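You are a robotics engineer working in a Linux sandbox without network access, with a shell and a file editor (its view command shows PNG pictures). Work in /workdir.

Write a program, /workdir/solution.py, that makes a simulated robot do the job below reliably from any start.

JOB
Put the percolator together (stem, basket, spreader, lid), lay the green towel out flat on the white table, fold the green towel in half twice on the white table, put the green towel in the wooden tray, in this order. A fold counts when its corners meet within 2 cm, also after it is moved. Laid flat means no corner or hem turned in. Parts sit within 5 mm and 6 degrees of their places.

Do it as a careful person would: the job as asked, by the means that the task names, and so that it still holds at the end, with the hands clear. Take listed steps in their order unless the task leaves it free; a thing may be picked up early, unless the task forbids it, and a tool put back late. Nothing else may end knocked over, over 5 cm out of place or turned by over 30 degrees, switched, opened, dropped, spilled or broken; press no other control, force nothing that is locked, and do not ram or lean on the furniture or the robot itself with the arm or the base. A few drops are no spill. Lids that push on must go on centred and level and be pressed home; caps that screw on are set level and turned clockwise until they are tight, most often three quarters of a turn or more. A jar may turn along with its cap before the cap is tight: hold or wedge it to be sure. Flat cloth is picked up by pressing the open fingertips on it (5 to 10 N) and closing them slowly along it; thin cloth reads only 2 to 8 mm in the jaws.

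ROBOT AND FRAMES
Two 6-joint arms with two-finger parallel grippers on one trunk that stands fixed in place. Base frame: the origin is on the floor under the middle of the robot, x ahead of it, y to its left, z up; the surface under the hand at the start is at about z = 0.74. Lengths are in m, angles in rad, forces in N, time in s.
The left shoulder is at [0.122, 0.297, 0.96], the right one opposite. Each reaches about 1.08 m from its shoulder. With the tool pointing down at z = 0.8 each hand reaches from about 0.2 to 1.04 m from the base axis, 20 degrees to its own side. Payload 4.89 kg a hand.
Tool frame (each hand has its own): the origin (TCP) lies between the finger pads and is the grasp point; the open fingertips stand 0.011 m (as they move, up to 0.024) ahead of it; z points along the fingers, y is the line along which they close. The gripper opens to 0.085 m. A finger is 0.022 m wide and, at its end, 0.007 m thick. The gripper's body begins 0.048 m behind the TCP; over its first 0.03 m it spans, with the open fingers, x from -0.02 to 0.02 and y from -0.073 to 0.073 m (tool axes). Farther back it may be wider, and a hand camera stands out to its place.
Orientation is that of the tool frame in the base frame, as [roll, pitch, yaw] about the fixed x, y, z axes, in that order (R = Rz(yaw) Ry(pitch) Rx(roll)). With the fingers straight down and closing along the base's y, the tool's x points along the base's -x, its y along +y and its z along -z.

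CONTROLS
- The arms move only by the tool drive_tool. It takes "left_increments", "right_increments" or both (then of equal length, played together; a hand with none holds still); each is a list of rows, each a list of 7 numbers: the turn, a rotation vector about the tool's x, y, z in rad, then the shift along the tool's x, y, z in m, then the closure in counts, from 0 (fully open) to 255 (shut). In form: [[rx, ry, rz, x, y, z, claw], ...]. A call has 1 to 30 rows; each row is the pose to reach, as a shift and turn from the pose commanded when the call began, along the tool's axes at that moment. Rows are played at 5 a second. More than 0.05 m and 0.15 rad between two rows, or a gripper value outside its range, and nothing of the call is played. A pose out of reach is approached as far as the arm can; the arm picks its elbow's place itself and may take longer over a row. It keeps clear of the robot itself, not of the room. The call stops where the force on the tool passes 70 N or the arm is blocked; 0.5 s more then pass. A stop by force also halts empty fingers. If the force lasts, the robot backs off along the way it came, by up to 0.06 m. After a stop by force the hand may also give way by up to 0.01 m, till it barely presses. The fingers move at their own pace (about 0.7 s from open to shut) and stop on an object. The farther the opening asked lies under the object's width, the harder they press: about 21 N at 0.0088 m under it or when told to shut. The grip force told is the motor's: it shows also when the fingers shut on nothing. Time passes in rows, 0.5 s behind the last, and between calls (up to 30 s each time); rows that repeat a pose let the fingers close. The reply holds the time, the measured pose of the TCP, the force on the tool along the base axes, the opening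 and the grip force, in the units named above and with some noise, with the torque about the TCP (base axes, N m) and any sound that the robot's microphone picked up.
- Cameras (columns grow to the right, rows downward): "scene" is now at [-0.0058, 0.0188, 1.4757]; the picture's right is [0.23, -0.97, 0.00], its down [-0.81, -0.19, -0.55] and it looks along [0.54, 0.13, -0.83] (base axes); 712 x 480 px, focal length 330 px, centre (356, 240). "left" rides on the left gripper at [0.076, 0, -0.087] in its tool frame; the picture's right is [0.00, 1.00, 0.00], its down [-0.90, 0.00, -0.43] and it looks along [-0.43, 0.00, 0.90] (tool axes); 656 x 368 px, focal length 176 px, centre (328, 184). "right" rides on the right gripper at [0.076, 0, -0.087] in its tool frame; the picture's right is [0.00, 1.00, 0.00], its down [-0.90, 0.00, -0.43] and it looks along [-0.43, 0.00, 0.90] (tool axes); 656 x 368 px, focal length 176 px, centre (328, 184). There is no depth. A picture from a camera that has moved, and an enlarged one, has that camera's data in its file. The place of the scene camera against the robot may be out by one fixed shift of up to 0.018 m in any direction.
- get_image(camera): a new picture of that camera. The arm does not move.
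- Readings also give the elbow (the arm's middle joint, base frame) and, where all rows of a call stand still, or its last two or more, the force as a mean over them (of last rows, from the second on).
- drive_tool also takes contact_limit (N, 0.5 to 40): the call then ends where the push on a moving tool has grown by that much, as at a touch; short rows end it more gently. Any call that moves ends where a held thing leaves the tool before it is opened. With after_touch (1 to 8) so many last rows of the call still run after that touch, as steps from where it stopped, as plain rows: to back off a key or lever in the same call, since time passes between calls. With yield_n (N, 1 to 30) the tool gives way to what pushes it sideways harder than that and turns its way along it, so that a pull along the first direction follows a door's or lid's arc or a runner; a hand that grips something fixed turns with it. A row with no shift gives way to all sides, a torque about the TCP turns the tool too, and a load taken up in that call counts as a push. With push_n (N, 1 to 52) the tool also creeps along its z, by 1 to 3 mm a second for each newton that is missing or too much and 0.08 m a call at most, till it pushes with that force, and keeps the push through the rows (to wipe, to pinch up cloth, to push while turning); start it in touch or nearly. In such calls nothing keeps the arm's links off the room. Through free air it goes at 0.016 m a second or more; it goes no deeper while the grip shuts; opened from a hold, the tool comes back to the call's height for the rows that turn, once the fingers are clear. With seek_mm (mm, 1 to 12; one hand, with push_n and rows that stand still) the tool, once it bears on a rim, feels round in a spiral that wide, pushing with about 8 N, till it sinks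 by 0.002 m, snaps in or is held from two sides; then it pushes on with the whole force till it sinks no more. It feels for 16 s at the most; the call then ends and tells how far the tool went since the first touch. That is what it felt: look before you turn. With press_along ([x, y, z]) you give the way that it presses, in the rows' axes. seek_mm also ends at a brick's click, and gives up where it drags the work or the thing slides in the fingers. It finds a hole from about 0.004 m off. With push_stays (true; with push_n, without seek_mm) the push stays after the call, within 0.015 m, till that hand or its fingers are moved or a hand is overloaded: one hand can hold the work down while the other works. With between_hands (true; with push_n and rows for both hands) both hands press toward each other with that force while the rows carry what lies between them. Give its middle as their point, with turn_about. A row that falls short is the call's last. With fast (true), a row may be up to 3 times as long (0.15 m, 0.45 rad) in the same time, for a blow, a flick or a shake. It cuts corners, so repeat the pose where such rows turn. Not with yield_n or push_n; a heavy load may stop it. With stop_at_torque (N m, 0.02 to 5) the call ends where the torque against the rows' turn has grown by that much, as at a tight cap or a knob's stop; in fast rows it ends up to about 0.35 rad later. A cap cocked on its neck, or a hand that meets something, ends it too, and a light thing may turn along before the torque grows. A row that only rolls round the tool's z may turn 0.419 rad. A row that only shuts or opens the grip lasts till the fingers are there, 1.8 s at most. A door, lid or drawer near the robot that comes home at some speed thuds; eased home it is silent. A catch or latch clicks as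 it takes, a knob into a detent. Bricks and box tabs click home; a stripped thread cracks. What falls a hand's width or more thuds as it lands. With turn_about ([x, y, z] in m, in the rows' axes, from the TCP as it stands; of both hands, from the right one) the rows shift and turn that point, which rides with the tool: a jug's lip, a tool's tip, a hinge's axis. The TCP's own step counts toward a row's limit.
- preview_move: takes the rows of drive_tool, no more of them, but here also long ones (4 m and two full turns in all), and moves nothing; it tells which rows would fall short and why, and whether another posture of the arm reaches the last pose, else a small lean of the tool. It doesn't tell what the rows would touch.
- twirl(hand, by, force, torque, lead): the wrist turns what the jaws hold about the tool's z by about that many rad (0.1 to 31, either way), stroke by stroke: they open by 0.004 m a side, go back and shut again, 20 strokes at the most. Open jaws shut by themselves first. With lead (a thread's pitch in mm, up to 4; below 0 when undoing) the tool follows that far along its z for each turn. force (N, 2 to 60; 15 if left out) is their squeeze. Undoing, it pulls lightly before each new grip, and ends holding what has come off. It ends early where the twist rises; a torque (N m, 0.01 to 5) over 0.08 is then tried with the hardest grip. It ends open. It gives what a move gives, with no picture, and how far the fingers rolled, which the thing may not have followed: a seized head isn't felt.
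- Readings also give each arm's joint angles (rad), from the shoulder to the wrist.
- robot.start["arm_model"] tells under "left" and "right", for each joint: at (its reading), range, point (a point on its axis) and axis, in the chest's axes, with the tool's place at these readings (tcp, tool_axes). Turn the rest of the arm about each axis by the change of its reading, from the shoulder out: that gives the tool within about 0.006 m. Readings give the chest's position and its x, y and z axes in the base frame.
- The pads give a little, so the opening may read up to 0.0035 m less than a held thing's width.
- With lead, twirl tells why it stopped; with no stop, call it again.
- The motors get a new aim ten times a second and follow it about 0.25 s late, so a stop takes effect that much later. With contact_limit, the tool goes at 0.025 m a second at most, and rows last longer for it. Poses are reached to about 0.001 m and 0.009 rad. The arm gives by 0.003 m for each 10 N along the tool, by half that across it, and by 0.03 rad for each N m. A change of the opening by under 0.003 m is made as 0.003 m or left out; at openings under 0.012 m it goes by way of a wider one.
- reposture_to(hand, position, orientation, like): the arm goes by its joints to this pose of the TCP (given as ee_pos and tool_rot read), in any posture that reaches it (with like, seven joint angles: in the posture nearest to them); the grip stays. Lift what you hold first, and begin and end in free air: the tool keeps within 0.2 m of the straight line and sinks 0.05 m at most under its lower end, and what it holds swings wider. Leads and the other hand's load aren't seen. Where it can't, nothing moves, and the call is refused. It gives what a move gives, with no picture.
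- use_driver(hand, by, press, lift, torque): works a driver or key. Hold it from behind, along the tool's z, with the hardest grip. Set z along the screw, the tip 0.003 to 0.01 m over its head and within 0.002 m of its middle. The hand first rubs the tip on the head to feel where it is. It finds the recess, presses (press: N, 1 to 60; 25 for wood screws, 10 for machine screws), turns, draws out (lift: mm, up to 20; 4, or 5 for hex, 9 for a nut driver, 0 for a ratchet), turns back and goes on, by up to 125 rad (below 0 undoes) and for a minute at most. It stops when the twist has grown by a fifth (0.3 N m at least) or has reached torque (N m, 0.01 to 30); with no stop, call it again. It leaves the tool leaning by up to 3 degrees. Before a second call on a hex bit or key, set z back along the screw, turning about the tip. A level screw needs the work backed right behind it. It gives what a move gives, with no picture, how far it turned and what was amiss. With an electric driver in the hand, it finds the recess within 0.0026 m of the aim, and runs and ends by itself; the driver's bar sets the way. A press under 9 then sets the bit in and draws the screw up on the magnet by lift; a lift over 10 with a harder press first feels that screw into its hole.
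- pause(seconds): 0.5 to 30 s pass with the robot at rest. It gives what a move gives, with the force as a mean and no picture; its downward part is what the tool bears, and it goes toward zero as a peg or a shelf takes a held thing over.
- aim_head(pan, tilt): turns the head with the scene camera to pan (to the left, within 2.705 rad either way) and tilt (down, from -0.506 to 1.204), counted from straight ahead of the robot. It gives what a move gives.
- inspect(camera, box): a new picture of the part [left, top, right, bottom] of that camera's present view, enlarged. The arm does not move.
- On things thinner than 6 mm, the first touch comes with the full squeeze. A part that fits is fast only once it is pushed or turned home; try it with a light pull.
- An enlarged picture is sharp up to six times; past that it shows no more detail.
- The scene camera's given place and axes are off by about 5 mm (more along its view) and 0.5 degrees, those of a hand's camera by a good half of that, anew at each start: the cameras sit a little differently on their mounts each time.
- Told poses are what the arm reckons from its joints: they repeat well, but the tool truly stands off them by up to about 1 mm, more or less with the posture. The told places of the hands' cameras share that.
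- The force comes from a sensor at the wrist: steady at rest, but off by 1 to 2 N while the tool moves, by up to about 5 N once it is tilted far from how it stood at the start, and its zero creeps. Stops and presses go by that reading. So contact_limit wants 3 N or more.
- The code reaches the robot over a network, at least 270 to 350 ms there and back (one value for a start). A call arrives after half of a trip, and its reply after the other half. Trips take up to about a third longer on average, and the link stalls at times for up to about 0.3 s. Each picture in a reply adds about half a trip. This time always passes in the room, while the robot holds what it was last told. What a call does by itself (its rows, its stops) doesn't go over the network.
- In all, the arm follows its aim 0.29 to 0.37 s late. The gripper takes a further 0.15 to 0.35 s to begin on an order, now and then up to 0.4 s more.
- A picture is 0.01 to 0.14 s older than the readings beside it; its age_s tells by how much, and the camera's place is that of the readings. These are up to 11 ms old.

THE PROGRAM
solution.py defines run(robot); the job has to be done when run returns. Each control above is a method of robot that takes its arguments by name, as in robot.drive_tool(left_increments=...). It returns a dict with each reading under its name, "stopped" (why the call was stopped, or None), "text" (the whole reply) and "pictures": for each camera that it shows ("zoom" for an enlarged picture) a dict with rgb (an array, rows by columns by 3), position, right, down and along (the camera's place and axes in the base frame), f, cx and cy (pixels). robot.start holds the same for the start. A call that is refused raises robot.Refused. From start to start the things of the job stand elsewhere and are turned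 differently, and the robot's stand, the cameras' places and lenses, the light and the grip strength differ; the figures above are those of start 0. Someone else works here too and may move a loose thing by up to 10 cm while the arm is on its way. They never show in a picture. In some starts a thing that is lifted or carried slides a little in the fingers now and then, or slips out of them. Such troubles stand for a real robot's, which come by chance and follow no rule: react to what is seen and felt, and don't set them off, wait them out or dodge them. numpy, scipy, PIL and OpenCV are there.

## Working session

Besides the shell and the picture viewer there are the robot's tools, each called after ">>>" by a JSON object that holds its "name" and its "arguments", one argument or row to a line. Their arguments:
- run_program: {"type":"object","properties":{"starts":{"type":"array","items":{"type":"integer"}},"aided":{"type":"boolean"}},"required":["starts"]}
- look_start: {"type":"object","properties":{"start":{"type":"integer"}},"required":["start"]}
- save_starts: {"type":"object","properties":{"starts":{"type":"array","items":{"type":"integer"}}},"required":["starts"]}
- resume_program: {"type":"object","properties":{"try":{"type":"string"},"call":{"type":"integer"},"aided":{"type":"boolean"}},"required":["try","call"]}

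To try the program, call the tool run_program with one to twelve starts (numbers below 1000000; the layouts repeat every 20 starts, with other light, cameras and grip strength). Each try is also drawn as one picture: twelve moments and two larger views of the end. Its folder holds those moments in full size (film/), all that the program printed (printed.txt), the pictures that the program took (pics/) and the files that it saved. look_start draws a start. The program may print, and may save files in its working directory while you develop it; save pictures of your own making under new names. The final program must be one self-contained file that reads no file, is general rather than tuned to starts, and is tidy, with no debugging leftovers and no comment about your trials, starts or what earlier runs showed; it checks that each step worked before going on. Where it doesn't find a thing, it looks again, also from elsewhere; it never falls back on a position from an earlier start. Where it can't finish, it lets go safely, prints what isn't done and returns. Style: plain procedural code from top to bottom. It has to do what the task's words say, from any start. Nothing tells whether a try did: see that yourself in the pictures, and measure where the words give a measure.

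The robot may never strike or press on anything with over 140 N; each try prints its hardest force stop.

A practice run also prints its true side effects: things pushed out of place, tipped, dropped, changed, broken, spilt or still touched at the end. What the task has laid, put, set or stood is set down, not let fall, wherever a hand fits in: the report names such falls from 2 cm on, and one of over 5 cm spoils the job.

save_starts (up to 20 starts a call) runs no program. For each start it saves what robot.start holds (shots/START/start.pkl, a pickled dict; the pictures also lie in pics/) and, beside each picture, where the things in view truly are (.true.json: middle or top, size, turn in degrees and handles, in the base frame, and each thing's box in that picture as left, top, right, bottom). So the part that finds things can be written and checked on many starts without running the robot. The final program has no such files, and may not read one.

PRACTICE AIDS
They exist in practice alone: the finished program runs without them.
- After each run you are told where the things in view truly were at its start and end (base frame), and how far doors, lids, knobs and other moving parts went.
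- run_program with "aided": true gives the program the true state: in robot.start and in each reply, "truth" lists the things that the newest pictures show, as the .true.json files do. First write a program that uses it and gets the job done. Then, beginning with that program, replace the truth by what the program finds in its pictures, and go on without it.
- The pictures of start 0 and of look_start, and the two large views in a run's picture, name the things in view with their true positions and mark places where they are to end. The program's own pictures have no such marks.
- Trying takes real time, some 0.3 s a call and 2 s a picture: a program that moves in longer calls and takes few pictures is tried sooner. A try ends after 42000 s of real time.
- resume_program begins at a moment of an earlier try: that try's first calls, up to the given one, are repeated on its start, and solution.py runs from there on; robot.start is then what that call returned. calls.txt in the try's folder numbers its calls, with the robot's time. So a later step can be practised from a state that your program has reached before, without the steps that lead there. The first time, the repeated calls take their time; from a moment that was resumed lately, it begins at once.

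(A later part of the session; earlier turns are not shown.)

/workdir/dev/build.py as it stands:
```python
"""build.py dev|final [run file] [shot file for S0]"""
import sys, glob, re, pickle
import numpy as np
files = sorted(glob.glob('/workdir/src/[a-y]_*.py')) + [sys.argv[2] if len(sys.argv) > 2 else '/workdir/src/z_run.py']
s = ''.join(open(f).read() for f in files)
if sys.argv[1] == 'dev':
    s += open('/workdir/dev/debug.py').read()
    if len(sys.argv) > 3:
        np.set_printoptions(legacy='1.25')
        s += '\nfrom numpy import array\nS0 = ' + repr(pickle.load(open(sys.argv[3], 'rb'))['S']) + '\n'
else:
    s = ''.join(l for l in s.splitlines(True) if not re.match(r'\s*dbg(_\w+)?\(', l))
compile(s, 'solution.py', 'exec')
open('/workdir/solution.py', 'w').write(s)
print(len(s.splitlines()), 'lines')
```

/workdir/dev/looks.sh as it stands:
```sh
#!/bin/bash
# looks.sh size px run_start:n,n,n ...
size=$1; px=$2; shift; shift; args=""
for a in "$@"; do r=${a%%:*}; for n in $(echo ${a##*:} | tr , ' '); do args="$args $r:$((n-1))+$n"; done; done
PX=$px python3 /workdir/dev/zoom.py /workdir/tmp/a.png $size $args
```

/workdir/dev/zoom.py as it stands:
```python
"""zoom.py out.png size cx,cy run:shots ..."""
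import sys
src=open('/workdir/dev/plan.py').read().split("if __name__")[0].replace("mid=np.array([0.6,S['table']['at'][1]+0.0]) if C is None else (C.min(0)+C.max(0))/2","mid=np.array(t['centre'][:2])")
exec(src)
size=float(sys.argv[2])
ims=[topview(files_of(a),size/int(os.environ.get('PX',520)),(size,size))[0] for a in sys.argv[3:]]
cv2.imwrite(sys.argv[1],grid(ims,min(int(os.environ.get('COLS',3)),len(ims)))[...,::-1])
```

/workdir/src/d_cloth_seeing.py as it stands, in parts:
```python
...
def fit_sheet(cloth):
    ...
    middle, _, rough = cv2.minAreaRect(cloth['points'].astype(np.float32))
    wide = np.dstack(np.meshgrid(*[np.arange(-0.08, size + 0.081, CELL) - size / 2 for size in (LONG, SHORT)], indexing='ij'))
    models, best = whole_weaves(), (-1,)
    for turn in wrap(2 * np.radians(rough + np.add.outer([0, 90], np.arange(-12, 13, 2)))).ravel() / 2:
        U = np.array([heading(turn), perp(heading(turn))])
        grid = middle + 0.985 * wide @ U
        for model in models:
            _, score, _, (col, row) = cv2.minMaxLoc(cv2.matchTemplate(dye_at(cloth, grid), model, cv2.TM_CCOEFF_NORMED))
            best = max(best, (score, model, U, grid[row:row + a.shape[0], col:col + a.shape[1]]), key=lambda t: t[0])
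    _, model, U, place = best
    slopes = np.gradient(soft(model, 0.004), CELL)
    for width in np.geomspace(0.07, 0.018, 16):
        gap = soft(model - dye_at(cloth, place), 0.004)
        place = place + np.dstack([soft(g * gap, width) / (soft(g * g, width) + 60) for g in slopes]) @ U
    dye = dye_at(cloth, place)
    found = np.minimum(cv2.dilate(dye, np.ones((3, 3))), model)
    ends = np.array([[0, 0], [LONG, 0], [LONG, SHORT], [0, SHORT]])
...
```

>>> {"name": "run_program", "arguments": {
  "starts": [100,101,102,103,104,105,106,107,108,109,110,111],
  "aided": true
}}

```text
start 100: the program ran to its end; ended at 413 s after 193 calls; force stops 0; side effects: none; picture: runs/091_start100/film.png
truly, at the start (base frame, m): pump stem middle [0.611, 0.65, 0.811], turned 152.0 degrees; coffee basket middle [0.445, 0.648, 0.769], turned 88.0 degrees; spreader disc middle [0.333, 0.6, 0.757], turned -102.0 degrees; percolator lid middle [0.339, 0.403, 0.765], turned -118.0 degrees; green towel middle [0.541, 0.255, 0.757], its own corners [[0.518, 0.381, 0.741], [0.453, 0.284, 0.741], [0.621, 0.194, 0.741], [0.587, 0.373, 0.741]], 31% lying open; white table top [0.675, 0.145, 0.74], turned -90.0 degrees; linen tray top [0.554, -0.25, 0.745], turned -73.0 degrees
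truly, at the end (base frame, m): pump stem middle [0.534, 0.484, 0.815], turned 151.0 degrees; coffee basket middle [0.445, 0.648, 0.769], turned 88.0 degrees; spreader disc middle [0.333, 0.6, 0.757], turned -102.0 degrees; percolator lid middle [0.339, 0.403, 0.765], turned -118.0 degrees; green towel middle [0.541, 0.255, 0.757], its own corners [[0.518, 0.381, 0.741], [0.453, 0.284, 0.741], [0.621, 0.194, 0.741], [0.587, 0.373, 0.741]], 31% lying open; white table top [0.675, 0.145, 0.74], turned -90.0 degrees; linen tray top [0.554, -0.25, 0.745], turned -73.0 degrees; percolator pot middle [0.546, 0.485, 0.814], turned -90.0 degrees; draining board middle [0.475, 0.545, 0.744], turned -90.0 degrees; wooden tray middle [0.554, -0.25, 0.754], turned -73.0 degrees
Stopped, because the stem was not found standing on the table. Not done: put the percolator together, lay the towel flat, fold the towel twice, put the towel in the tray.

start 101: the program ran to its end; ended at 466 s after 220 calls; force stops 0; side effects: none; picture: runs/091_start101/film.png
truly, at the start (base frame, m): pump stem middle [0.67, 0.492, 0.808], turned -123.0 degrees; coffee basket middle [0.478, 0.463, 0.769], turned -90.0 degrees; spreader disc middle [0.357, 0.5, 0.757], turned -170.0 degrees; percolator lid middle [0.368, 0.299, 0.767], turned -168.0 degrees; green towel middle [0.541, 0.105, 0.757], its own corners [[0.518, 0.231, 0.741], [0.453, 0.134, 0.741], [0.621, 0.044, 0.741], [0.587, 0.223, 0.741]], 31% lying open; white table top [0.675, -0.005, 0.74], turned -90.0 degrees; linen tray top [0.532, -0.443, 0.745], turned -90.0 degrees; percolator pot middle [0.546, 0.335, 0.814], turned -90.0 degrees; draining board middle [0.475, 0.395, 0.744], turned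 -90.0 degrees
truly, at the end (base frame, m): pump stem middle [0.536, 0.335, 0.815], turned -124.0 degrees; coffee basket middle [0.536, 0.336, 0.833], turned -90.0 degrees; spreader disc middle [0.536, 0.336, 0.861], turned -170.0 degrees; percolator lid middle [0.535, 0.335, 0.89], turned -168.0 degrees; green towel middle [0.725, 0.016, 0.741], its own corners [[0.942, 0.177, 0.743], [0.489, 0.146, 0.741], [0.509, -0.147, 0.741], [0.958, -0.113, 0.741]], 100% lying open; white table top [0.675, -0.005, 0.74], turned -90.0 degrees; linen tray top [0.532, -0.443, 0.745], turned -90.0 degrees; percolator pot middle [0.546, 0.335, 0.814], turned -90.0 degrees
 + a.shape[0], col:col + a.shape[1]]), key=lambda t: t[0])
                                                      ^
NameError: name 'a' is not defined

start 102: the program ran to its end; ended at 375 s after 175 calls; force stops 0; side effects: none; picture: runs/091_start102/film.png
truly, at the start (base frame, m): pump stem middle [0.648, 0.604, 0.811], turned -35.0 degrees; coffee basket middle [0.478, 0.563, 0.769], turned -90.0 degrees; spreader disc middle [0.361, 0.549, 0.757], turned 91.0 degrees; percolator lid middle [0.33, 0.403, 0.767], turned 21.0 degrees; green towel middle [0.541, 0.205, 0.757], its own corners [[0.518, 0.331, 0.741], [0.453, 0.234, 0.741], [0.621, 0.144, 0.741], [0.587, 0.323, 0.741]], 31% lying open; white table top [0.675, 0.095, 0.74], turned -90.0 degrees; linen tray top [0.498, -0.316, 0.745], turned -84.0 degrees; percolator pot middle [0.546, 0.435, 0.814], turned -90.0 degrees; draining board middle [0.475, 0.495, 0.744], turned -90.0 degrees; wooden tray middle [0.498, -0.316, 0.754], turned -84.0 degrees
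truly, at the end (base frame, m): pump stem middle [0.534, 0.435, 0.815], turned -36.0 degrees; coffee basket middle [0.533, 0.435, 0.833], turned -90.0 degrees; spreader disc middle [0.534, 0.434, 0.861], turned 91.0 degrees; percolator lid middle [0.535, 0.436, 0.89], turned 21.0 degrees; green towel middle [0.744, 0.053, 0.742], its own corners [[0.498, -0.053, 0.741], [0.92, -0.111, 0.741], [0.978, 0.157, 0.741], [0.549, 0.238, 0.746]], 94% lying open; white table top [0.675, 0.095, 0.74], turned -90.0 degrees; linen tray top [0.498, -0.316, 0.745], turned -84.0 degrees; percolator pot middle [0.546, 0.435, 0.814], turned -90.0 degrees
 + a.shape[0], col:col + a.shape[1]]), key=lambda t: t[0])
                                                      ^
NameError: name 'a' is not defined

start 103: the program ran to its end; ended at 885 s after 353 calls; force stops 0; side effects: none; picture: runs/091_start103/film.png
truly, at the start (base frame, m): pump stem middle [0.713, 0.704, 0.811], turned 17.0 degrees; coffee basket middle [0.579, 0.681, 0.769], turned -165.0 degrees; spreader disc middle [0.425, 0.707, 0.757], turned 50.0 degrees; percolator lid middle [0.468, 0.497, 0.767], turned 98.0 degrees; green towel middle [0.641, 0.305, 0.757], its own corners [[0.618, 0.431, 0.741], [0.553, 0.334, 0.741], [0.721, 0.244, 0.741], [0.687, 0.423, 0.741]], 31% lying open; white table top [0.775, 0.195, 0.74], turned -90.0 degrees; linen tray top [0.643, -0.222, 0.745], turned -116.0 degrees; percolator pot middle [0.646, 0.535, 0.814], turned -90.0 degrees; draining board middle [0.575, 0.595, 0.744], turned -90.0 degrees; wooden tray middle [0.643, -0.222, 0.754], turned -116.0 degrees
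truly, at the end (base frame, m): pump stem middle [0.635, 0.537, 0.815], turned 26.0 degrees; coffee basket middle [0.635, 0.537, 0.833], turned -167.0 degrees; spreader disc middle [0.635, 0.538, 0.861], turned 44.0 degrees; percolator lid middle [0.635, 0.535, 0.89], turned 98.0 degrees; green towel middle [0.653, 0.242, 0.75], its own corners [[0.47, 0.222, 0.741], [0.811, 0.264, 0.741], [0.785, 0.208, 0.741], [0.5, 0.304, 0.751]], 34% lying open; white table top [0.775, 0.195, 0.74], turned -90.0 degrees; linen tray top [0.643, -0.222, 0.745], turned -116.0 degrees; percolator pot middle [0.646, 0.535, 0.814], turned -91.0 degrees; draining board middle [0.575, 0.595, 0.744], turned -90.0 degrees
Stopped, because the towel does not lie flat. Not done: lay the towel flat, fold the towel twice, put the towel in the tray.

start 104: the program ran to its end; ended at 398 s after 175 calls; force stops 0; side effects: none; picture: runs/091_start104/film.png
truly, at the start (base frame, m): pump stem middle [0.718, 0.541, 0.811], turned 51.0 degrees; coffee basket middle [0.571, 0.498, 0.769], turned 19.0 degrees; spreader disc middle [0.436, 0.52, 0.757], turned -17.0 degrees; percolator lid middle [0.458, 0.327, 0.767], turned -175.0 degrees; green towel middle [0.641, 0.155, 0.757], its own corners [[0.618, 0.281, 0.741], [0.553, 0.184, 0.741], [0.721, 0.094, 0.741], [0.687, 0.273, 0.741]], 31% lying open; white table top [0.775, 0.045, 0.74], turned -90.0 degrees; linen tray top [0.597, -0.373, 0.745], turned -79.0 degrees; percolator pot middle [0.646, 0.385, 0.814], turned -90.0 degrees; draining board middle [0.575, 0.445, 0.744], turned -90.0 degrees
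truly, at the end (base frame, m): pump stem middle [0.635, 0.385, 0.815], turned 65.0 degrees; coffee basket middle [0.635, 0.384, 0.833], turned 33.0 degrees; spreader disc middle [0.635, 0.384, 0.861], turned -3.0 degrees; percolator lid middle [0.635, 0.385, 0.89], turned -175.0 degrees; green towel middle [0.743, 0.002, 0.742], its own corners [[0.496, -0.102, 0.741], [0.937, -0.169, 0.741], [0.953, 0.103, 0.741], [0.553, 0.186, 0.75]], 94% lying open; white table top [0.775, 0.045, 0.74], turned -90.0 degrees; linen tray top [0.597, -0.373, 0.745], turned -79.0 degrees; percolator pot middle [0.645, 0.385, 0.814], turned -90.0 degrees
 + a.shape[0], col:col + a.shape[1]]), key=lambda t: t[0])
                                                      ^
NameError: name 'a' is not defined

start 105: the program ran to its end; ended at 531 s after 234 calls; force stops 0; side effects: none; picture: runs/091_start105/film.png
truly, at the start (base frame, m): pump stem middle [0.697, 0.583, 0.811], turned 142.0 degrees; coffee basket middle [0.515, 0.569, 0.769], turned 16.0 degrees; spreader disc middle [0.402, 0.571, 0.757], turned 89.0 degrees; percolator lid middle [0.387, 0.401, 0.767], turned -47.0 degrees; green towel middle [0.591, 0.205, 0.757], its own corners [[0.568, 0.331, 0.741], [0.503, 0.234, 0.741], [0.671, 0.144, 0.741], [0.637, 0.323, 0.741]], 31% lying open; white table top [0.725, 0.095, 0.74], turned -90.0 degrees; linen tray top [0.601, -0.329, 0.745], turned -82.0 degrees; percolator pot middle [0.596, 0.435, 0.814], turned -90.0 degrees; draining board middle [0.525, 0.495, 0.744], turned -90.0 degrees
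truly, at the end (base frame, m): pump stem middle [0.583, 0.435, 0.815], turned 141.0 degrees; coffee basket middle [0.582, 0.435, 0.833], turned 15.0 degrees; spreader disc middle [0.582, 0.435, 0.861], turned 89.0 degrees; percolator lid middle [0.585, 0.435, 0.89], turned -45.0 degrees; green towel middle [0.735, 0.075, 0.741], its own corners [[0.962, 0.225, 0.741], [0.524, 0.204, 0.754], [0.505, -0.073, 0.741], [0.957, -0.069, 0.742]], 99% lying open; white table top [0.725, 0.095, 0.74], turned -90.0 degrees; linen tray top [0.601, -0.329, 0.745], turned -82.0 degrees; percolator pot middle [0.596, 0.435, 0.814], turned -90.0 degrees; wooden tray middle [0.601, -0.329, 0.754], turned -82.0 degrees
 + a.shape[0], col:col + a.shape[1]]), key=lambda t: t[0])
                                                      ^
NameError: name 'a' is not defined

start 106: the program ran to its end; ended at 502 s after 214 calls; force stops 0; side effects: none; picture: runs/091_start106/film.png
truly, at the start (base frame, m): pump stem middle [0.697, 0.618, 0.811], turned -133.0 degrees; coffee basket middle [0.531, 0.682, 0.767], turned 149.0 degrees; spreader disc middle [0.409, 0.672, 0.757], turned -102.0 degrees; percolator lid middle [0.372, 0.437, 0.765], turned -134.0 degrees; green towel middle [0.591, 0.255, 0.757], its own corners [[0.568, 0.381, 0.741], [0.503, 0.284, 0.741], [0.671, 0.194, 0.741], [0.637, 0.373, 0.741]], 31% lying open; white table top [0.725, 0.145, 0.74], turned -90.0 degrees; linen tray top [0.528, -0.253, 0.745], turned -115.0 degrees; percolator pot middle [0.596, 0.485, 0.814], turned -90.0 degrees; draining board middle [0.525, 0.545, 0.744], turned -90.0 degrees; wooden tray middle [0.528, -0.253, 0.754], turned -115.0 degrees
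truly, at the end (base frame, m): pump stem middle [0.585, 0.484, 0.815], turned -134.0 degrees; coffee basket middle [0.585, 0.483, 0.833], turned 149.0 degrees; spreader disc middle [0.585, 0.483, 0.861], turned -101.0 degrees; percolator lid middle [0.585, 0.486, 0.89], turned -134.0 degrees; green towel middle [0.779, 0.11, 0.741], its own corners [[0.554, -0.04, 0.741], [1.007, -0.035, 0.742], [1.003, 0.258, 0.745], [0.548, 0.255, 0.743]], 100% lying open; white table top [0.725, 0.145, 0.74], turned -90.0 degrees; linen tray top [0.528, -0.253, 0.745], turned -115.0 degrees; percolator pot middle [0.596, 0.485, 0.814], turned -90.0 degrees
 + a.shape[0], col:col + a.shape[1]]), key=lambda t: t[0])
                                                      ^
NameError: name 'a' is not defined

start 107: the program ran to its end; ended at 397 s after 173 calls; force stops 0; side effects: none; picture: runs/091_start107/film.png
truly, at the start (base frame, m): pump stem middle [0.618, 0.629, 0.811], turned 64.0 degrees; coffee basket middle [0.478, 0.613, 0.769], turned -90.0 degrees; spreader disc middle [0.349, 0.668, 0.757], turned 135.0 degrees; percolator lid middle [0.344, 0.436, 0.767], turned 95.0 degrees; green towel middle [0.541, 0.255, 0.757], its own corners [[0.518, 0.381, 0.741], [0.453, 0.284, 0.741], [0.621, 0.194, 0.741], [0.587, 0.373, 0.741]], 31% lying open; white table top [0.675, 0.145, 0.74], turned -90.0 degrees; linen tray top [0.503, -0.29, 0.745], turned -83.0 degrees; percolator pot middle [0.546, 0.485, 0.814], turned -90.0 degrees; draining board middle [0.475, 0.545, 0.744], turned -90.0 degrees
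truly, at the end (base frame, m): pump stem middle [0.535, 0.484, 0.815], turned 61.0 degrees; coffee basket middle [0.535, 0.484, 0.833], turned -94.0 degrees; spreader disc middle [0.535, 0.483, 0.861], turned 132.0 degrees; percolator lid middle [0.536, 0.484, 0.89], turned 93.0 degrees; green towel middle [0.74, 0.039, 0.741], its own corners [[0.952, 0.206, 0.741], [0.511, 0.163, 0.756], [0.528, -0.125, 0.741], [0.963, -0.083, 0.741]], 97% lying open; white table top [0.675, 0.145, 0.74], turned -90.0 degrees; linen tray top [0.503, -0.29, 0.745], turned -83.0 degrees; percolator pot middle [0.547, 0.484, 0.814], turned -94.0 degrees
 + a.shape[0], col:col + a.shape[1]]), key=lambda t: t[0])
                                                      ^
NameError: name 'a' is not defined

start 108: the program ran to its end; ended at 1273 s after 514 calls; force stops 0; side effects: none; picture: runs/091_start108/film.png
truly, at the start (base frame, m): pump stem middle [0.787, 0.689, 0.811], turned 74.0 degrees; coffee basket middle [0.643, 0.685, 0.769], turned 94.0 degrees; spreader disc middle [0.496, 0.708, 0.757], turned -25.0 degrees; percolator lid middle [0.466, 0.507, 0.767], turned -52.0 degrees; green towel middle [0.691, 0.305, 0.757], its own corners [[0.668, 0.431, 0.741], [0.603, 0.334, 0.741], [0.771, 0.244, 0.741], [0.737, 0.423, 0.741]], 31% lying open; white table top [0.825, 0.195, 0.74], turned -90.0 degrees; linen tray top [0.609, -0.187, 0.745], turned -79.0 degrees; percolator pot middle [0.696, 0.535, 0.814], turned -90.0 degrees; draining board middle [0.625, 0.595, 0.744], turned -90.0 degrees
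truly, at the end (base frame, m): pump stem middle [0.684, 0.535, 0.815], turned 83.0 degrees; coffee basket middle [0.683, 0.536, 0.833], turned 89.0 degrees; spreader disc middle [0.683, 0.536, 0.861], turned -26.0 degrees; percolator lid middle [0.685, 0.535, 0.89], turned -48.0 degrees; green towel middle [0.792, 0.136, 0.749], its own corners [[0.948, 0.284, 0.743], [0.55, 0.185, 0.746], [0.618, 0.072, 0.751], [0.926, 0.041, 0.745]], 52% lying open; white table top [0.825, 0.195, 0.74], turned -90.0 degrees; linen tray top [0.609, -0.187, 0.745], turned -79.0 degrees; percolator pot middle [0.696, 0.535, 0.814], turned -90.0 degrees; draining board middle [0.625, 0.595, 0.744], turned -90.0 degrees; wooden tray middle [0.609, -0.187, 0.754], turned -79.0 degrees
Stopped, because the towel does not lie flat. Not done: lay the towel flat, fold the towel twice, put the towel in the tray.

start 109: the program ran to its end; ended at 602 s after 269 calls; force stops 0; side effects: none; picture: runs/091_start109/film.png
truly, at the start (base frame, m): pump stem middle [0.684, 0.534, 0.811], turned 102.0 degrees; coffee basket middle [0.578, 0.513, 0.769], turned -90.0 degrees; spreader disc middle [0.442, 0.568, 0.757], turned -47.0 degrees; percolator lid middle [0.447, 0.302, 0.765], turned 103.0 degrees; green towel middle [0.641, 0.155, 0.757], its own corners [[0.618, 0.281, 0.741], [0.553, 0.184, 0.741], [0.721, 0.094, 0.741], [0.687, 0.273, 0.741]], 31% lying open; white table top [0.775, 0.045, 0.74], turned -90.0 degrees; linen tray top [0.638, -0.388, 0.745], turned -91.0 degrees; percolator pot middle [0.646, 0.385, 0.814], turned -90.0 degrees; draining board middle [0.575, 0.445, 0.744], turned -90.0 degrees
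truly, at the end (base frame, m): pump stem middle [0.634, 0.384, 0.815], turned 102.0 degrees; coffee basket middle [0.633, 0.385, 0.833], turned -90.0 degrees; spreader disc middle [0.633, 0.384, 0.861], turned -46.0 degrees; percolator lid middle [0.635, 0.385, 0.89], turned 103.0 degrees; green towel middle [0.763, 0.0, 0.742], its own corners [[0.99, 0.144, 0.742], [0.54, 0.144, 0.741], [0.535, -0.151, 0.742], [0.982, -0.128, 0.75]], 99% lying open; white table top [0.775, 0.045, 0.74], turned -90.0 degrees; linen tray top [0.638, -0.388, 0.745], turned -91.0 degrees; percolator pot middle [0.646, 0.385, 0.814], turned -90.0 degrees; wooden tray middle [0.638, -0.388, 0.754], turned -91.0 degrees
 + a.shape[0], col:col + a.shape[1]]), key=lambda t: t[0])
                                                      ^
NameError: name 'a' is not defined

start 110: the program ran to its end; ended at 987 s after 431 calls; force stops 1, the hardest at 73 N; side effects: none; picture: runs/091_start110/film.png
truly, at the start (base frame, m): pump stem middle [0.718, 0.567, 0.811], turned -101.0 degrees; coffee basket middle [0.578, 0.563, 0.769], turned -90.0 degrees; spreader disc middle [0.438, 0.585, 0.757], turned 61.0 degrees; percolator lid middle [0.47, 0.433, 0.767], turned -90.0 degrees; green towel middle [0.641, 0.205, 0.757], its own corners [[0.618, 0.331, 0.741], [0.553, 0.234, 0.741], [0.721, 0.144, 0.741], [0.687, 0.323, 0.741]], 31% lying open; white table top [0.775, 0.095, 0.74], turned -90.0 degrees; linen tray top [0.68, -0.302, 0.745], turned -114.0 degrees; percolator pot middle [0.646, 0.435, 0.814], turned -90.0 degrees; draining board middle [0.575, 0.495, 0.744], turned -90.0 degrees; wooden tray middle [0.68, -0.302, 0.754], turned -114.0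 degrees
truly, at the end (base frame, m): pump stem middle [0.636, 0.436, 0.815], turned -103.0 degrees; coffee basket middle [0.635, 0.436, 0.833], turned -91.0 degrees; spreader disc middle [0.636, 0.436, 0.861], turned 60.0 degrees; percolator lid middle [0.637, 0.437, 0.89], turned -91.0 degrees; green towel middle [0.49, 0.079, 0.748], its own corners [[0.614, -0.126, 0.741], [0.612, 0.129, 0.741], [0.422, 0.328, 0.742], [0.462, -0.08, 0.75]], 42% lying open; white table top [0.775, 0.095, 0.74], turned -90.0 degrees; linen tray top [0.68, -0.302, 0.745], turned -114.0 degrees; percolator pot middle [0.647, 0.436, 0.814], turned -91.0 degrees; draining board middle [0.575, 0.495, 0.744], turned -90.0 degrees; wooden tray middle [0.68, -0.302, 0.754], turned -114.0 degrees
Stopped, because the towel does not lie flat. Not done: lay the towel flat, fold the towel twice, put the towel in the tray.

start 111: the program ran to its end; ended at 504 s after 214 calls; force stops 0; side effects: none; picture: runs/091_start111/film.png
truly, at the start (base frame, m): pump stem middle [0.588, 0.564, 0.811], turned 146.0 degrees; coffee basket middle [0.442, 0.565, 0.769], turned -5.0 degrees; spreader disc middle [0.322, 0.584, 0.755], turned 170.0 degrees; percolator lid middle [0.329, 0.338, 0.767], turned 93.0 degrees; green towel middle [0.491, 0.155, 0.757], its own corners [[0.468, 0.281, 0.741], [0.403, 0.184, 0.741], [0.571, 0.094, 0.741], [0.537, 0.273, 0.741]], 31% lying open; white table top [0.625, 0.045, 0.74], turned -90.0 degrees; linen tray top [0.472, -0.373, 0.745], turned -105.0 degrees; percolator pot middle [0.496, 0.385, 0.814], turned -90.0 degrees; draining board middle [0.425, 0.445, 0.744], turned -90.0 degrees
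truly, at the end (base frame, m): pump stem middle [0.482, 0.385, 0.815], turned 155.0 degrees; coffee basket middle [0.483, 0.386, 0.833], turned -3.0 degrees; spreader disc middle [0.483, 0.386, 0.861], turned 168.0 degrees; percolator lid middle [0.484, 0.385, 0.89], turned 94.0 degrees; green towel middle [0.717, -0.003, 0.741], its own corners [[0.486, -0.147, 0.741], [0.94, -0.153, 0.741], [0.944, 0.138, 0.744], [0.492, 0.146, 0.741]], 99% lying open; white table top [0.625, 0.045, 0.74], turned -90.0 degrees; linen tray top [0.472, -0.373, 0.745], turned -105.0 degrees; percolator pot middle [0.495, 0.385, 0.814], turned -91.0 degrees
 + a.shape[0], col:col + a.shape[1]]), key=lambda t: t[0])
                                                      ^
NameError: name 'a' is not defined
```

```bash
cd /workdir; sed -i 's/grid\[row:row + a.shape\[0\], col:col + a.shape\[1\]\]/grid[row:row + model.shape[0], col:col + model.shape[1]]/' src/d_cloth_seeing.py; cat >> dev/build.py <<'E'
import dis, builtins, types
_g={}; _c=compile(open('/workdir/solution.py').read(),'solution.py','exec'); exec(_c,_g)
_used=set()
def _walk(c):
    for i in dis.get_instructions(c):
        if i.opname in('LOAD_GLOBAL','LOAD_NAME'):
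            _used.add(i.argval)
            if i.argval not in _g and not hasattr(builtins,i.argval): print('UNDEFINED',i.argval,'in',c.co_name)
    for k in c.co_consts:
        if isinstance(k,types.CodeType): _walk(k)
_walk(_c); print('unused:',[k for k in _g if k not in _used and not k.startswith(('_','dbg')) and k not in('run','restore','true_corners')])
E
python3 dev/build.py dev; grep -h "real time" runs/091*/log.txt | tr '\n' ' '; echo; for d in runs/091*; do echo "== $d"; grep "LOOK\|near hem\|stopped\|lay again" $d/log.txt | sed -n '/LOOK 0/,$p' | sed 's/^ *//; s/  */ /g' | cut -c1-110 | tr '\n' ';' | sed 's/\[[^]]*\]//g; s/spread //g; s/[0-9]* [0-9]* near hem/nh/g'; echo; done
```

```text
1984 lines
UNDEFINED S0 in restore
unused: []
193  413 real time 492 220  464 real time 1624 175  374 real time 1159 353  884 real time 3851 175  396 real time 1221 234  530 real time 1805 214  500 real time 1707 173  396 real time 1294 514 1273 real time 6063 269  601 real time 2365 431  987 real time 4651 214  503 real time 1711 
== runs/091_start100

== runs/091_start101
119 222 LOOK 0 #39 0.286;142 290 stopped: stopped in row 7 (right hand): the force on the tool changed by as much as was asked; the com;169 345 stopped: stopped in row 5 (left hand): the force on the tool changed by as much as was asked; the comm;181 366 LOOK 1 #43 0.871;nh 0.954  ;203 420 lay again -1  0.020;220 464 LOOK 2 #48 0.944;nh 0.956  ;
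== runs/091_start102
119 227 LOOK 0 #39 0.282;143 299 stopped: stopped in row 9 (left hand): the force on the tool changed by as much as was asked; the comm;162 346 stopped: stopped in row 3 (left hand): the force on the tool changed by as much as was asked; the comm;175 374 LOOK 1 #43 0.894;nh 0.946  ;
== runs/091_start103
120 262 LOOK 0 #39 0.280;143 334 stopped: stopped in row 6 (right hand): the force on the tool changed by as much as was asked; the com;167 404 stopped: stopped in row 1 (right hand): the held thing left the tool; the commanded pose is now the me;175 416 LOOK 1 #43 0.529;192 475 stopped: short right hand out of reach, approached as far as the arm can: row 3 (row 3: the arm would ;198 484 LOOK 2 #46 0.444;222 558 stopped: stopped in row 6 (left hand): the force on the tool changed by as much as was asked; the comm;241 601 stopped: stopped in row 13 (right hand): the force on the tool changed by as much as was asked; the co;252 625 LOOK 3 #50 0.531;270 680 stopped: short left hand out of reach, approached as far as the arm can: row 3 (row 3: the arm would m;274 680 LOOK 4 #55 0.154;292 737 stopped: short left hand out of reach, approached as far as the arm can: row 3 (row 3: the arm would m;294 737 LOOK 5 #58 0.125;318 814 stopped: stopped in row 4 (right hand): the force on the tool changed by as much as was asked; the com;330 847 stopped: short left hand out of reach, approached as far as the arm can: row 2 (row 2: the arm would m;338 860 stopped: short left hand out of reach, approached as far as the arm can: row 2 (row 2: the arm would m;346 873 stopped: short right hand out of reach, approached as far as the arm can: row 1 (row 1: the arm would ;347 874 stopped: short right hand out of reach, approached as far as the arm can: row 1 (row 1: the arm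 would ;349 874 LOOK 6 #62 0.285;350 879 stopped: short left hand out of reach, approached as far as the arm can: row 10 (row 10: the arm would;351 880 stopped: short right hand out of reach, approached as far as the arm can: row 1 (row 1: the arm would ;352 882 stopped: short right hand out of reach, approached as far as the arm can: row 1 (row 1: the arm would ;353 884 stopped: short left hand out of reach, approached as far as the arm can: row 1 (row 1: the arm would m;
== runs/091_start104
120 256 LOOK 0 #39 0.282;144 325 stopped: stopped in row 9 (left hand): the force on the tool changed by as much as was asked; the comm;161 369 stopped: short right hand out of reach, approached as far as the arm can: row 6 (row 6: joint 6 at its;163 372 stopped: stopped in row 8 (right hand): the force on the tool changed by as much as was asked; the com;175 396 LOOK 1 #43 0.888;nh 0.941  ;
== runs/091_start105
141 279 LOOK 0 #46 0.283;164 350 stopped: stopped in row 6 (right hand): the force on the tool changed by as much as was asked; the com;183 397 stopped: stopped in row 3 (left hand): the force on the tool changed by as much as was asked; the comm;195 422 LOOK 1 #50 0.869;nh 0.945  ;217 482 lay again -1  0.019;234 530 LOOK 2 #55 0.943;nh 0.951  ;
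== runs/091_start106
121 252 LOOK 0 #40 0.279;145 323 stopped: stopped in row 7 (right hand): the force on the tool changed by as much as was asked; the com;164 368 stopped: stopped in row 3 (right hand): the force on the tool changed by as much as was asked; the com;176 393 LOOK 1 #44 0.873;nh 0.952  ;197 452 lay again -1  0.021;214 500 LOOK 2 #49 0.943;nh 0.947  ;
== runs/091_start107
119 257 LOOK 0 #39 0.283;142 330 stopped: stopped in row 7 (left hand): the force on the tool changed by as much as was asked; the comm;161 373 stopped: stopped in row 4 (left hand): the force on the tool changed by as much as was asked; the comm;173 396 LOOK 1 #43 0.914;nh 0.947  ;
== runs/091_start108
120 248 LOOK 0 #39 0.279;144 318 stopped: stopped in row 8 (left hand): the force on the tool changed by as much as was asked; the comm;161 363 stopped: short right hand out of reach, approached as far as the arm can: row 8 (row 8: joint 6 at its;163 365 stopped: stopped in row 5 (left hand): the force on the tool changed by as much as was asked; the comm;175 389 LOOK 1 #43 0.430;199 459 stopped: stopped in row 7 (right hand): the force on the tool changed by as much as was asked; the com;216 507 stopped: short right hand out of reach, approached as far as the arm can: row 9 (row 9: the arm would ;218 511 stopped: stopped in row 15 (left hand): the force on the tool changed by as much as was asked; the com;232 536 LOOK 2 #49 0.761;nh 0.709  ;256 604 stopped: stopped in row 6 (right hand): the force on the tool changed by as much as was asked; the com;275 654 stopped: stopped in row 8 (left hand): the force on the tool changed by as much as was asked; the comm;289 681 LOOK 3 #55 0.313;313 758 stopped: stopped in row 5 (right hand): the force on the tool changed by as much as was asked; the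 com;333 807 stopped: stopped in row 4 (right hand): the force on the tool changed by as much as was asked; the com;347 833 LOOK 4 #61 0.434;370 907 stopped: stopped in row 6 (right hand): the force on the tool changed by as much as was asked; the com;377 926 stopped: short right hand out of reach, approached as far as the arm can: row 2 (row 2: the arm would ;378 927 stopped: short right hand out of reach, approached as far as the arm can: row 1 (row 1: the arm would ;389 957 stopped: stopped in row 5 (left hand): the force on the tool changed by as much as was asked; the comm;403 983 LOOK 5 #67 0.359;427 1058 stopped: stopped in row 6 (left hand): the force on the tool changed by as much as was asked; the com;447 1108 stopped: stopped in row 16 (right hand): the force on the tool changed by as much as was asked; the c;461 1131 LOOK 6 #73 0.438;485 1199 stopped: stopped in row 8 (right hand): the force on the tool changed by as much as was asked; the co;504 1246 stopped: stopped in row 4 (left hand): the force on the tool changed by as much as was asked; the com;
== runs/091_start109
119 227 LOOK 0 #39 0.283;142 297 stopped: stopped in row 7 (right hand): the force on the tool changed by as much as was asked; the com;161 337 stopped: stopped in row 7 (left hand): the force on the tool changed by as much as was asked; the comm;175 360 LOOK 1 #45 0.434;199 433 stopped: stopped in row 5 (right hand): the force on the tool changed by as much as was asked; the com;218 477 stopped: stopped in row 4 (left hand): the force on the tool changed by as much as was asked; the comm;230 502 LOOK 2 #49 0.757;nh 0.931  ;252 555 lay again -1  0.020;269 601 LOOK 3 #54 0.927;nh 0.947  ;
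== runs/091_start110
119 232 LOOK 0 #39 0.280;142 302 stopped: stopped in row 5 (left hand): the force on the tool changed by as much as was asked; the comm;162 351 stopped: stopped in row 5 (left hand): the force on the tool changed by as much as was asked; the comm;176 374 LOOK 1 #45 0.297;200 444 stopped: stopped in row 7 (right hand): the force on the tool changed by as much as was asked; the com;208 463 stopped: short right hand out of reach, approached as far as the arm can: row 1 (row 1: the arm would ;209 464 stopped: short right hand out of reach, approached as far as the arm can: row 1 (row 1: the arm would ;210 466 stopped: short right hand out of reach, approached as far as the arm can: row 1 (row 1: the arm would ;212 468 stopped: short right hand out of reach, approached as far as the arm can: row 1 (row 1: the arm would ;213 470 stopped: short right hand out of reach, approached as far as the arm can: row 1 (row 1: the arm would ;217 476 stopped: short right hand out of reach, approached as far as the arm can: row 2 (row 2: the arm would ;223 486 LOOK 2 #51 0.493;242 532 LOOK 3 #54 0.090;262 586 LOOK 4 #57 0.129;286 651 stopped: stopped in row 8 (left hand): the force on the tool changed by as much as was asked; the comm;299 681 stopped: short 0.031 0.090;300 682 stopped: short 0.007 0.064;307 696 stopped: stopped in row 4 (left hand): the force on the tool passed its limit at 73 N (the readings ar;322 722 LOOK 5 #63 0.393;345 784 stopped: stopped in row 4 (right hand): the force on the tool changed by as much as was asked; the com;364 826 stopped: stopped in row 5 (right hand): the force on the tool changed by as much as was asked; the com;378 849 LOOK 6 #69 0.507;402 917 stopped: stopped in row 8 (right hand): the force on the tool changed by as much as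 was asked; the com;422 966 stopped: stopped in row 7 (left hand): the force on the tool changed by as much as was asked; the comm;
== runs/091_start111
120 267 LOOK 0 #39 0.285;144 332 stopped: stopped in row 8 (left hand): the force on the tool changed by as much as was asked; the comm;163 375 stopped: stopped in row 3 (right hand): the force on the tool changed by as much as was asked; the com;175 399 LOOK 1 #43 0.872;nh 0.950  ;197 456 lay again -1  0.018;214 503 LOOK 2 #48 0.950;nh 0.946  ;
```

```bash
cd /workdir; sed 's/^ *//; s/  */ /g' runs/091_start100/log.txt | cut -c1-150 | head -90
```

```text
3 4 furniture (table 0.486 [0.6675 0.1575] 0.000 err [-8. 13.]) (board 0.597 [0.4635 0.5555] 0.000 err ?) (tray 0.946 [ 0.5515 -0.2525] 0.262 err [-3.
5 9 view [-0.0007 0.0006 0.0049 -0.0022 0.0072 0.0229] 0.996
7 13 view [-0.0002 0.0052 0.0042 0.0064 -0.0045 0.0223] 1.000
9 18 view [-0.0004 0.0014 0.0046 0.0024 0.0051 0.0224] 0.858
11 22 view [ 0.0037 0.001 0.0047 -0.0059 -0.0017 0.0227] 1.000
13 25 view [ 0.0049 0.0037 0.0029 -0.0066 -0.0057 0.0223] 0.996
13 25 calibrated right [ 0.0017 0.0033 0. 0. 0. 0.022 0.0005 -0.0004 0.0046 -0.0016 0.0045 0.0025] 0.261
22 44 overview basket [0.4485 0.6565] 1.027
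22 44 overview spreader [0.3365 0.6085] 1.000
22 44 overview pot [0.5405 0.4925] 0.908
22 44 overview stem [0.6165 0.6605] 0.656
22 44 overview lid [0.3425 0.4145] 0.646
24 47 view [-0.0029 -0.0003 0.0071 0.0093 0.0077 -0. ] 0.936
26 52 view [-0.0145 -0.0028 0.0076 0.0055 0.0001 0. ] 0.968
28 54 view [-0.0148 -0.0017 0.0091 0.0037 -0.0052 0. ] 0.989
30 58 view [-0.0025 -0.0128 0.005 -0.078 -0.0015 -0.0001] 0.606
32 63 view [ 0.0014 -0.014 0.007 0.0067 0.0202 0. ] 0.936
34 65 view [ 0.0023 -0.0128 0.0077 0.0041 0.0082 0. ] 0.835
34 65 calibrated left [-0.0061 -0.0067 0. 0. 0. -0.0032 -0.0037 0.0017 0.0092 -0.0109 -0.0051 0.0013] 1.663
34 65 furniture (table 0.606 [0.6775 0.1475] 0.000 err [2. 3.]) (board 0.630 [0.4775 0.5455] 0.000 err [3. 1.]) (tray 0.947 [ 0.5535 -0.2465] 0.262 er
37 78 seen stem #18 [0.6109 0.6499 0.7493 0.0054 0.0129] 0.943 err [0.2 0.7 0.3] tilt 0.8/0
39 81 seen stem #19 [0.6104 0.6501 0.7495 0.0016 0.0043] 0.932 err [-0.5 0.3 0.5] tilt 0.3/0
39 81 grip stem -1.571 0.000 0.000 0.026
41 85 before the grip stem #20 [0.6105 0.6504 0.7494 0. 0. ] 0.932 err [-0.5 0.4 0.4] tilt 0.0/0
47 98 in hand #21 [-0.001 0.0007 -0.0001 0.0102 0.0216 0. ] 0.830 pot [ 0.0002 -0.0001] 0.521
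51 111 stopped: stopped in row 5 (left hand): the force on the tool changed by as much as was asked; the commanded pose now lies on the row's line, as
51 111 lowered to [0.0001 0.0002 0.0011] (0.100 -0.400 -0.600)
56 119 seated stem #22 [0.5332 0.4854 0.753 0. 0. ] 0.444 err [-0.8 1.4 0. ] tilt 0.0/0
56 119 offset [-0.0011 -0.0009 0. ] hub 0.690 pot [-0.0001 0.0006] 0.899
58 123 seated stem #23 [0.5337 0.4855 0.753 0. 0. ] 0.389 err [-0.3 1.5 0. ] tilt 0.0/0
58 123 offset [-0.0008 -0.0009 0. ] hub 0.500 pot [0. 0.0006] 0.904
60 126 seen stem #24 [ 0.6117 0.628 0.7513 -0.1482 0.1835] 0.216 err [ 68.7 155.1 -3.4] tilt 13.3/0
62 130 seen stem #25 [0.6034 0.6282 0.752 0.0901 0.1782] 0.205 err [ 74.8 155.1 -2.2] tilt 11.3/0
70 142 overview basket [0.4445 0.6465] 1.058
70 142 overview spreader [0.3325 0.5985] 1.038
70 142 overview lid [0.3385 0.4065] 0.654
70 142 overview stem [0.6105 0.6285] 0.417
72 146 seen stem #30 [0.6063 0.6273 0.7437 0.1245 0.0002] 0.239 err [ 80. 143.3 -9.8] tilt 7.1/0
74 150 seen stem #31 [ 0.6072 0.6273 0.7398 -0.025 -0.0089] 0.216 err [ 71.7 142.7 -13.2] tilt 1.5/0
88 173 fallen? [ 0.6075 0.2855 0.74 -0.0728 0.0529 2.5133] 0.602
88 173 fallen? [0.5425 0.3055 0.74 0.0122 0.0274 4.2935] 0.576
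88 173 fallen? [ 0.6475 0.5955 0.749 -0.09 0. 3.1416] 0.574
90 206 fallen #39 [0.6088 0.2829 0.7907] [0.5509 0.3356 0.7577] 0.265
92 209 fallen #40 [0.6147 0.2798 0.7623] [0.5556 0.3281 0.7247] 0.242
94 212 fallen #41 [0.6132 0.2788 0.7734] [0.5547 0.3307 0.7401] 0.205
96 215 fallen #42 [0.5351 0.2983 0.7814] [0.4947 0.2284 0.755 ] 0.303
98 218 fallen #43 [0.5376 0.3042 0.7828] [0.5095 0.2278 0.7583] 0.220
100 220 fallen #44 [0.5365 0.3 0.7829] [0.4966 0.2289 0.7589] 0.242
102 224 fallen #45 [0.6348 0.6007 0.7952] [0.5565 0.5991 0.7623] 0.311
104 227 fallen #46 [0.6349 0.5872 0.7994] [0.5564 0.5921 0.7674] 0.288
106 230 fallen #47 [0.6373 0.5907 0.7895] [0.5597 0.5964 0.7553] 0.250
120 253 overview basket [0.4445 0.6465] 1.073
120 253 overview spreader [0.3325 0.5985] 1.044
120 253 overview lid [0.3365 0.4005] 0.691
120 253 overview stem [0.6125 0.6285] 0.414
122 260 seen stem #55 [0.6095 0.6258 0.7539 0.0399 0.0354] 0.216 err [ 78. 144. 0.8] tilt 3.1/0
124 264 seen stem #56 [0.6071 0.6277 0.7451 0.0852 0.0709] 0.227 err [ 78.3 148.1 -8.2] tilt 6.3/0
138 286 overview basket [0.4445 0.6465] 1.078
138 286 overview spreader [0.3325 0.5985] 1.035
138 286 overview lid [0.3365 0.4005] 0.689
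138 286 overview stem [0.6125 0.6285] 0.422
140 293 seen stem #64 [ 0.6115 0.6255 0.7551 -0.089 0.0085] 0.239 err [ 72. 142. 1.9] tilt 5.1/0
142 297 seen stem #65 [ 0.6084 0.6261 0.7472 -0.0018 -0.0697] 0.227 err [ 74.3 137.8 -5.9] tilt 4.0/0
156 320 fallen? [ 0.6425 0.5705 0.749 0.0293 -0.0062 2.9322] 0.582
156 320 fallen? [ 0.6075 0.2855 0.74 -0.0728 0.0529 2.5133] 0.581
156 320 fallen? [0.5425 0.3055 0.74 0.0122 0.0274 4.2935] 0.565
158 352 fallen #73 [0.6345 0.5699 0.7984] [0.5561 0.5898 0.7725] 0.250
160 355 fallen #74 [0.636 0.5632 0.8182] [0.5547 0.5672 0.7937] 0.265
162 358 fallen #75 [0.6392 0.58 0.7889] [0.5582 0.5902 0.7651] 0.227
164 362 fallen #76 [0.6095 0.2837 0.7815] [0.5479 0.3315 0.7476] 0.250
166 364 fallen #77 [0.6102 0.2785 0.7747] [0.5534 0.3311 0.7396] 0.311
168 367 fallen #78 [0.6134 0.2815 0.7685] [0.552 0.3275 0.7319] 0.235
170 370 fallen #79 [0.5352 0.2997 0.7711] [0.4968 0.2291 0.7436] 0.288
172 373 fallen #80 [0.5377 0.3042 0.7835] [0.51 0.2276 0.7592] 0.295
174 376 fallen #81 [0.5394 0.3082 0.7795] [0.5133 0.2315 0.7539] 0.242
188 399 overview basket [0.4445 0.6465] 1.065
188 399 overview spreader [0.3325 0.5985] 1.039
188 399 overview lid [0.3385 0.4005] 0.669
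188 399 overview stem [0.6105 0.6285] 0.409
190 406 seen stem #89 [ 0.6104 0.629 0.7554 -0.013 0.2888] 0.261 err [ 75.6 162.2 -0.1] tilt 16.1/0
192 410 seen stem #90 [ 0.6027 0.6284 0.7532 -0.0368 0.2373] 0.273 err [ 66.4 158.7 -1.5] tilt 13.5/0
193 413 END (put the percolator together lay the towel flat fold the towel twice put the towel in the tray)
193 413 real time 492
```

```bash
cd /workdir; cat > dev/seg.sh <<'E'
#!/bin/bash
# seg.sh run_start from-pattern to-pattern [drop]
echo "== $1"; sed -n "/$2/,/$3/p" /workdir/runs/${1/_/_start}/log.txt | sed 's/ d01,02,03,12,13,23//; s/^ *//; s/  */ /g; s/out of reach, approached as far as the arm can: row [0-9]* //' | grep -v "changed by as much\|${4:-still there}" | cut -c1-${W:-150}
E
chmod +x dev/seg.sh; for s in 103 108 109 110; do dev/seg.sh 091_$s 'LOOK 0' 'LOOK 1' 'pinched\|hanging\|slack\|peek.. taut' | tail -n +3; done; grep -h "arm would" runs/091*/log.txt | sed 's/.*the arm would/the arm would/' | cut -c1-70 | sed 's/[0-9.]\+/N/g' | sort | uniq -c; COLS=4 dev/looks.sh 0.62 380 091_101:43 091_102:43 091_104:43 091_105:50 091_106:44 091_107:43 091_111:43 091_109:49 091_103:43 091_108:43 091_109:45 091_110:45
```

```text
127 286 lay 0.667 end [ 0.925 -0.14 ] way -1.047 margin 0.027
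132 303 peek02 laid [[660,209,741],[804,-24,741],[960,-68,741],[946,183,744]] open 0.590 top 0.775 (273 408 287 162 251 251)
134 309 corners #40 0.91 k9 c0:0 0.50 k9 c0:2
134 309 truth [[660,209,741],[804,-24,741],[960,-68,741],[946,183,744]] open 0.590 top 0.775 (273 408 287 162 251 251)
143 334 taut 0.440 (0.100 -1.500 -0.200) (-0.900 0.900 0.400) 0.0024 0.0029
144 334 lay 0.216 end [0.65 0.22] way 2.618 margin 0.026
148 348 peek06 laid [[767,421,741],[786,-3,748],[551,-23,784],[824,171,744]] open 0.570 top 0.784 (424 495 256 238 178 337)
153 356 corners #41 0.94 k9 c3:2 0.93 k9 c1:1 0.50 k9 c1:3
153 356 truth [[767,420,741],[755,-1,748],[554,-20,753],[807,166,744]] open 0.580 top 0.760 (421 488 257 201 174 314)
167 404 stopped: stopped in row 1 (right hand): the held thing left the tool; the commanded pose is now the measured one 0.007 0.004
175 416 LOOK 1 #43 spread 0.529
127 270 lay 2.033 end [0.925 0.46 ] way 1.047 margin 0.026
133 290 peek02 laid [[662,126,745],[861,197,743],[925,439,741],[752,220,741]] open 0.310 top 0.786 (211 408 130 250 111 279)
135 297 corners #40 0.73 k9 c0:0 0.50 k9 c0:2
135 297 truth [[662,126,745],[861,197,743],[925,439,741],[752,220,741]] open 0.310 top 0.786 (211 408 130 250 111 279)
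144 318 taut 0.447 (-1.800 -1.800 0.300) (1.100 1.900 -0.200) 0.0023 0.0023
145 318 lay 0.341 end [0.725 0.36 ] way 2.094 margin 0.027
149 331 peek06 laid [[523,243,743],[930,185,741],[976,464,744],[773,189,741]] open 0.580 top 0.774 (411 504 255 282 157 341)
154 339 corners #41 0.95 k9 c1:1 0.73 k9 c3:3 0.50 k9 c1:3
154 339 truth [[523,243,742],[926,187,741],[976,462,743],[771,189,741]] open 0.600 top 0.766 (406 503 253 279 155 341)
161 363 stopped: short right hand (row 8: joint 6 at its end (1 is at the shoulder); short by 0.012 m and 0.122 r 0.143 0.418
163 365 taut 0.245 (-3.200 1.000 0.500) (2.300 0.200 -0.200) 0.0031 0.0023
164 365 lay 1.894 end [0.925 0.14 ] way 0.000 margin 0.048
169 381 peek10 laid [[928,9,741],[837,327,741],[620,329,744],[931,269,741]] open 0.420 top 0.775 (330 444 260 217 110 316)
175 389 LOOK 1 #43 spread 0.430
126 251 lay 0.151 end [ 0.925 -0.2 ] way -0.785 margin 0.026
131 267 peek02 laid [[650,136,746],[680,-65,741],[918,-126,741],[742,31,741]] open 0.320 top 0.775 (203 374 139 245 114 235)
133 273 corners #40 0.76 k9 c0:0 0.50 k9 c0:2
133 273 truth [[650,136,746],[680,-65,741],[918,-126,741],[742,31,741]] open 0.320 top 0.775 (203 374 139 245 114 235)
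142 297 taut 0.444 (1.600 -2.200 -0.500) (-2.300 1.600 -0.900) 0.0044 0.0032
143 297 lay 0.024 end [0.5 0.02] way 3.142 margin 0.032
147 308 peek06 laid [[496,255,747],[724,-60,745],[548,-217,786],[670,65,744]] open 0.520 top 0.786 (388 476 257 239 136 310)
152 316 corners #41 0.95 k9 c1:0 0.94 k9 c3:0 0.50 k9 c1:3
152 316 truth [[496,255,747],[720,-52,745],[510,-256,741],[667,74,744]] open 0.570 top 0.766 (380 511 249 292 136 365)
161 337 taut 0.403 (0.900 -0.600 0.100) (-1.200 0.700 -0.600) 0.0032 0.0112
162 337 lay 0.022 end [0.5 0.02] way 3.142 margin 0.028
166 348 peek10 laid [[515,209,741],[499,-184,749],[748,-180,742],[567,-36,746]] open 0.450 top 0.771 (393 453 250 249 162 231)
175 360 LOOK 1 #45 spread 0.434
126 256 lay 0.261 end [ 0.925 -0.14 ] way -0.785 margin 0.031
131 272 peek02 laid [[697,218,742],[686,-31,741],[909,-128,744],[759,39,741]] open 0.340 top 0.777 (249 405 189 243 101 224)
133 277 corners #40 0.50 k9 c0:1
133 277 truth [[697,218,742],[686,-31,741],[909,-128,744],[759,39,741]] open 0.340 top 0.777 (249 405 189 243 101 224)
142 302 taut 0.416 (1.200 -2.500 -0.400) (-1.500 2.000 -0.200) 0.0068 0.0027
143 302 lay 0.270 end [0.7 0.18] way 2.618 margin 0.025
148 319 peek06 laid [[823,377,741],[751,39,741],[608,23,743],[874,133,744]] open 0.430 top 0.770 (345 414 249 143 154 287)
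153 326 corners #41 0.94 k9 c3:2 0.67 k9 c1:54 0.63 k9 c1:59 0.50 k9 c3:1
153 326 truth [[821,379,741],[751,41,741],[621,47,748],[879,140,744]] open 0.450 top 0.774 (345 387 245 130 161 274)
162 351 taut 0.386 (-0.500 -1.800 -0.200) (0.400 2.300 0.000) 0.0027 0.0027
163 351 lay 0.030 end [0.45 0.12] way 3.142 margin 0.026
167 361 peek10 laid [[461,335,742],[495,-66,760],[585,-12,752],[571,106,751]] open 0.330 top 0.772 (402 368 254 105 188 118)
176 374 LOOK 1 #45 spread 0.297
      4 the arm would meet the other arm; short by N m and N rad) N
     12 the arm would meet the other arm; short by N m and N rad) N 
      3 the arm would meet the other arm; short by N m and N rad) N N
      1 the arm would meet the other arm; short by N m and N rad) righ
```

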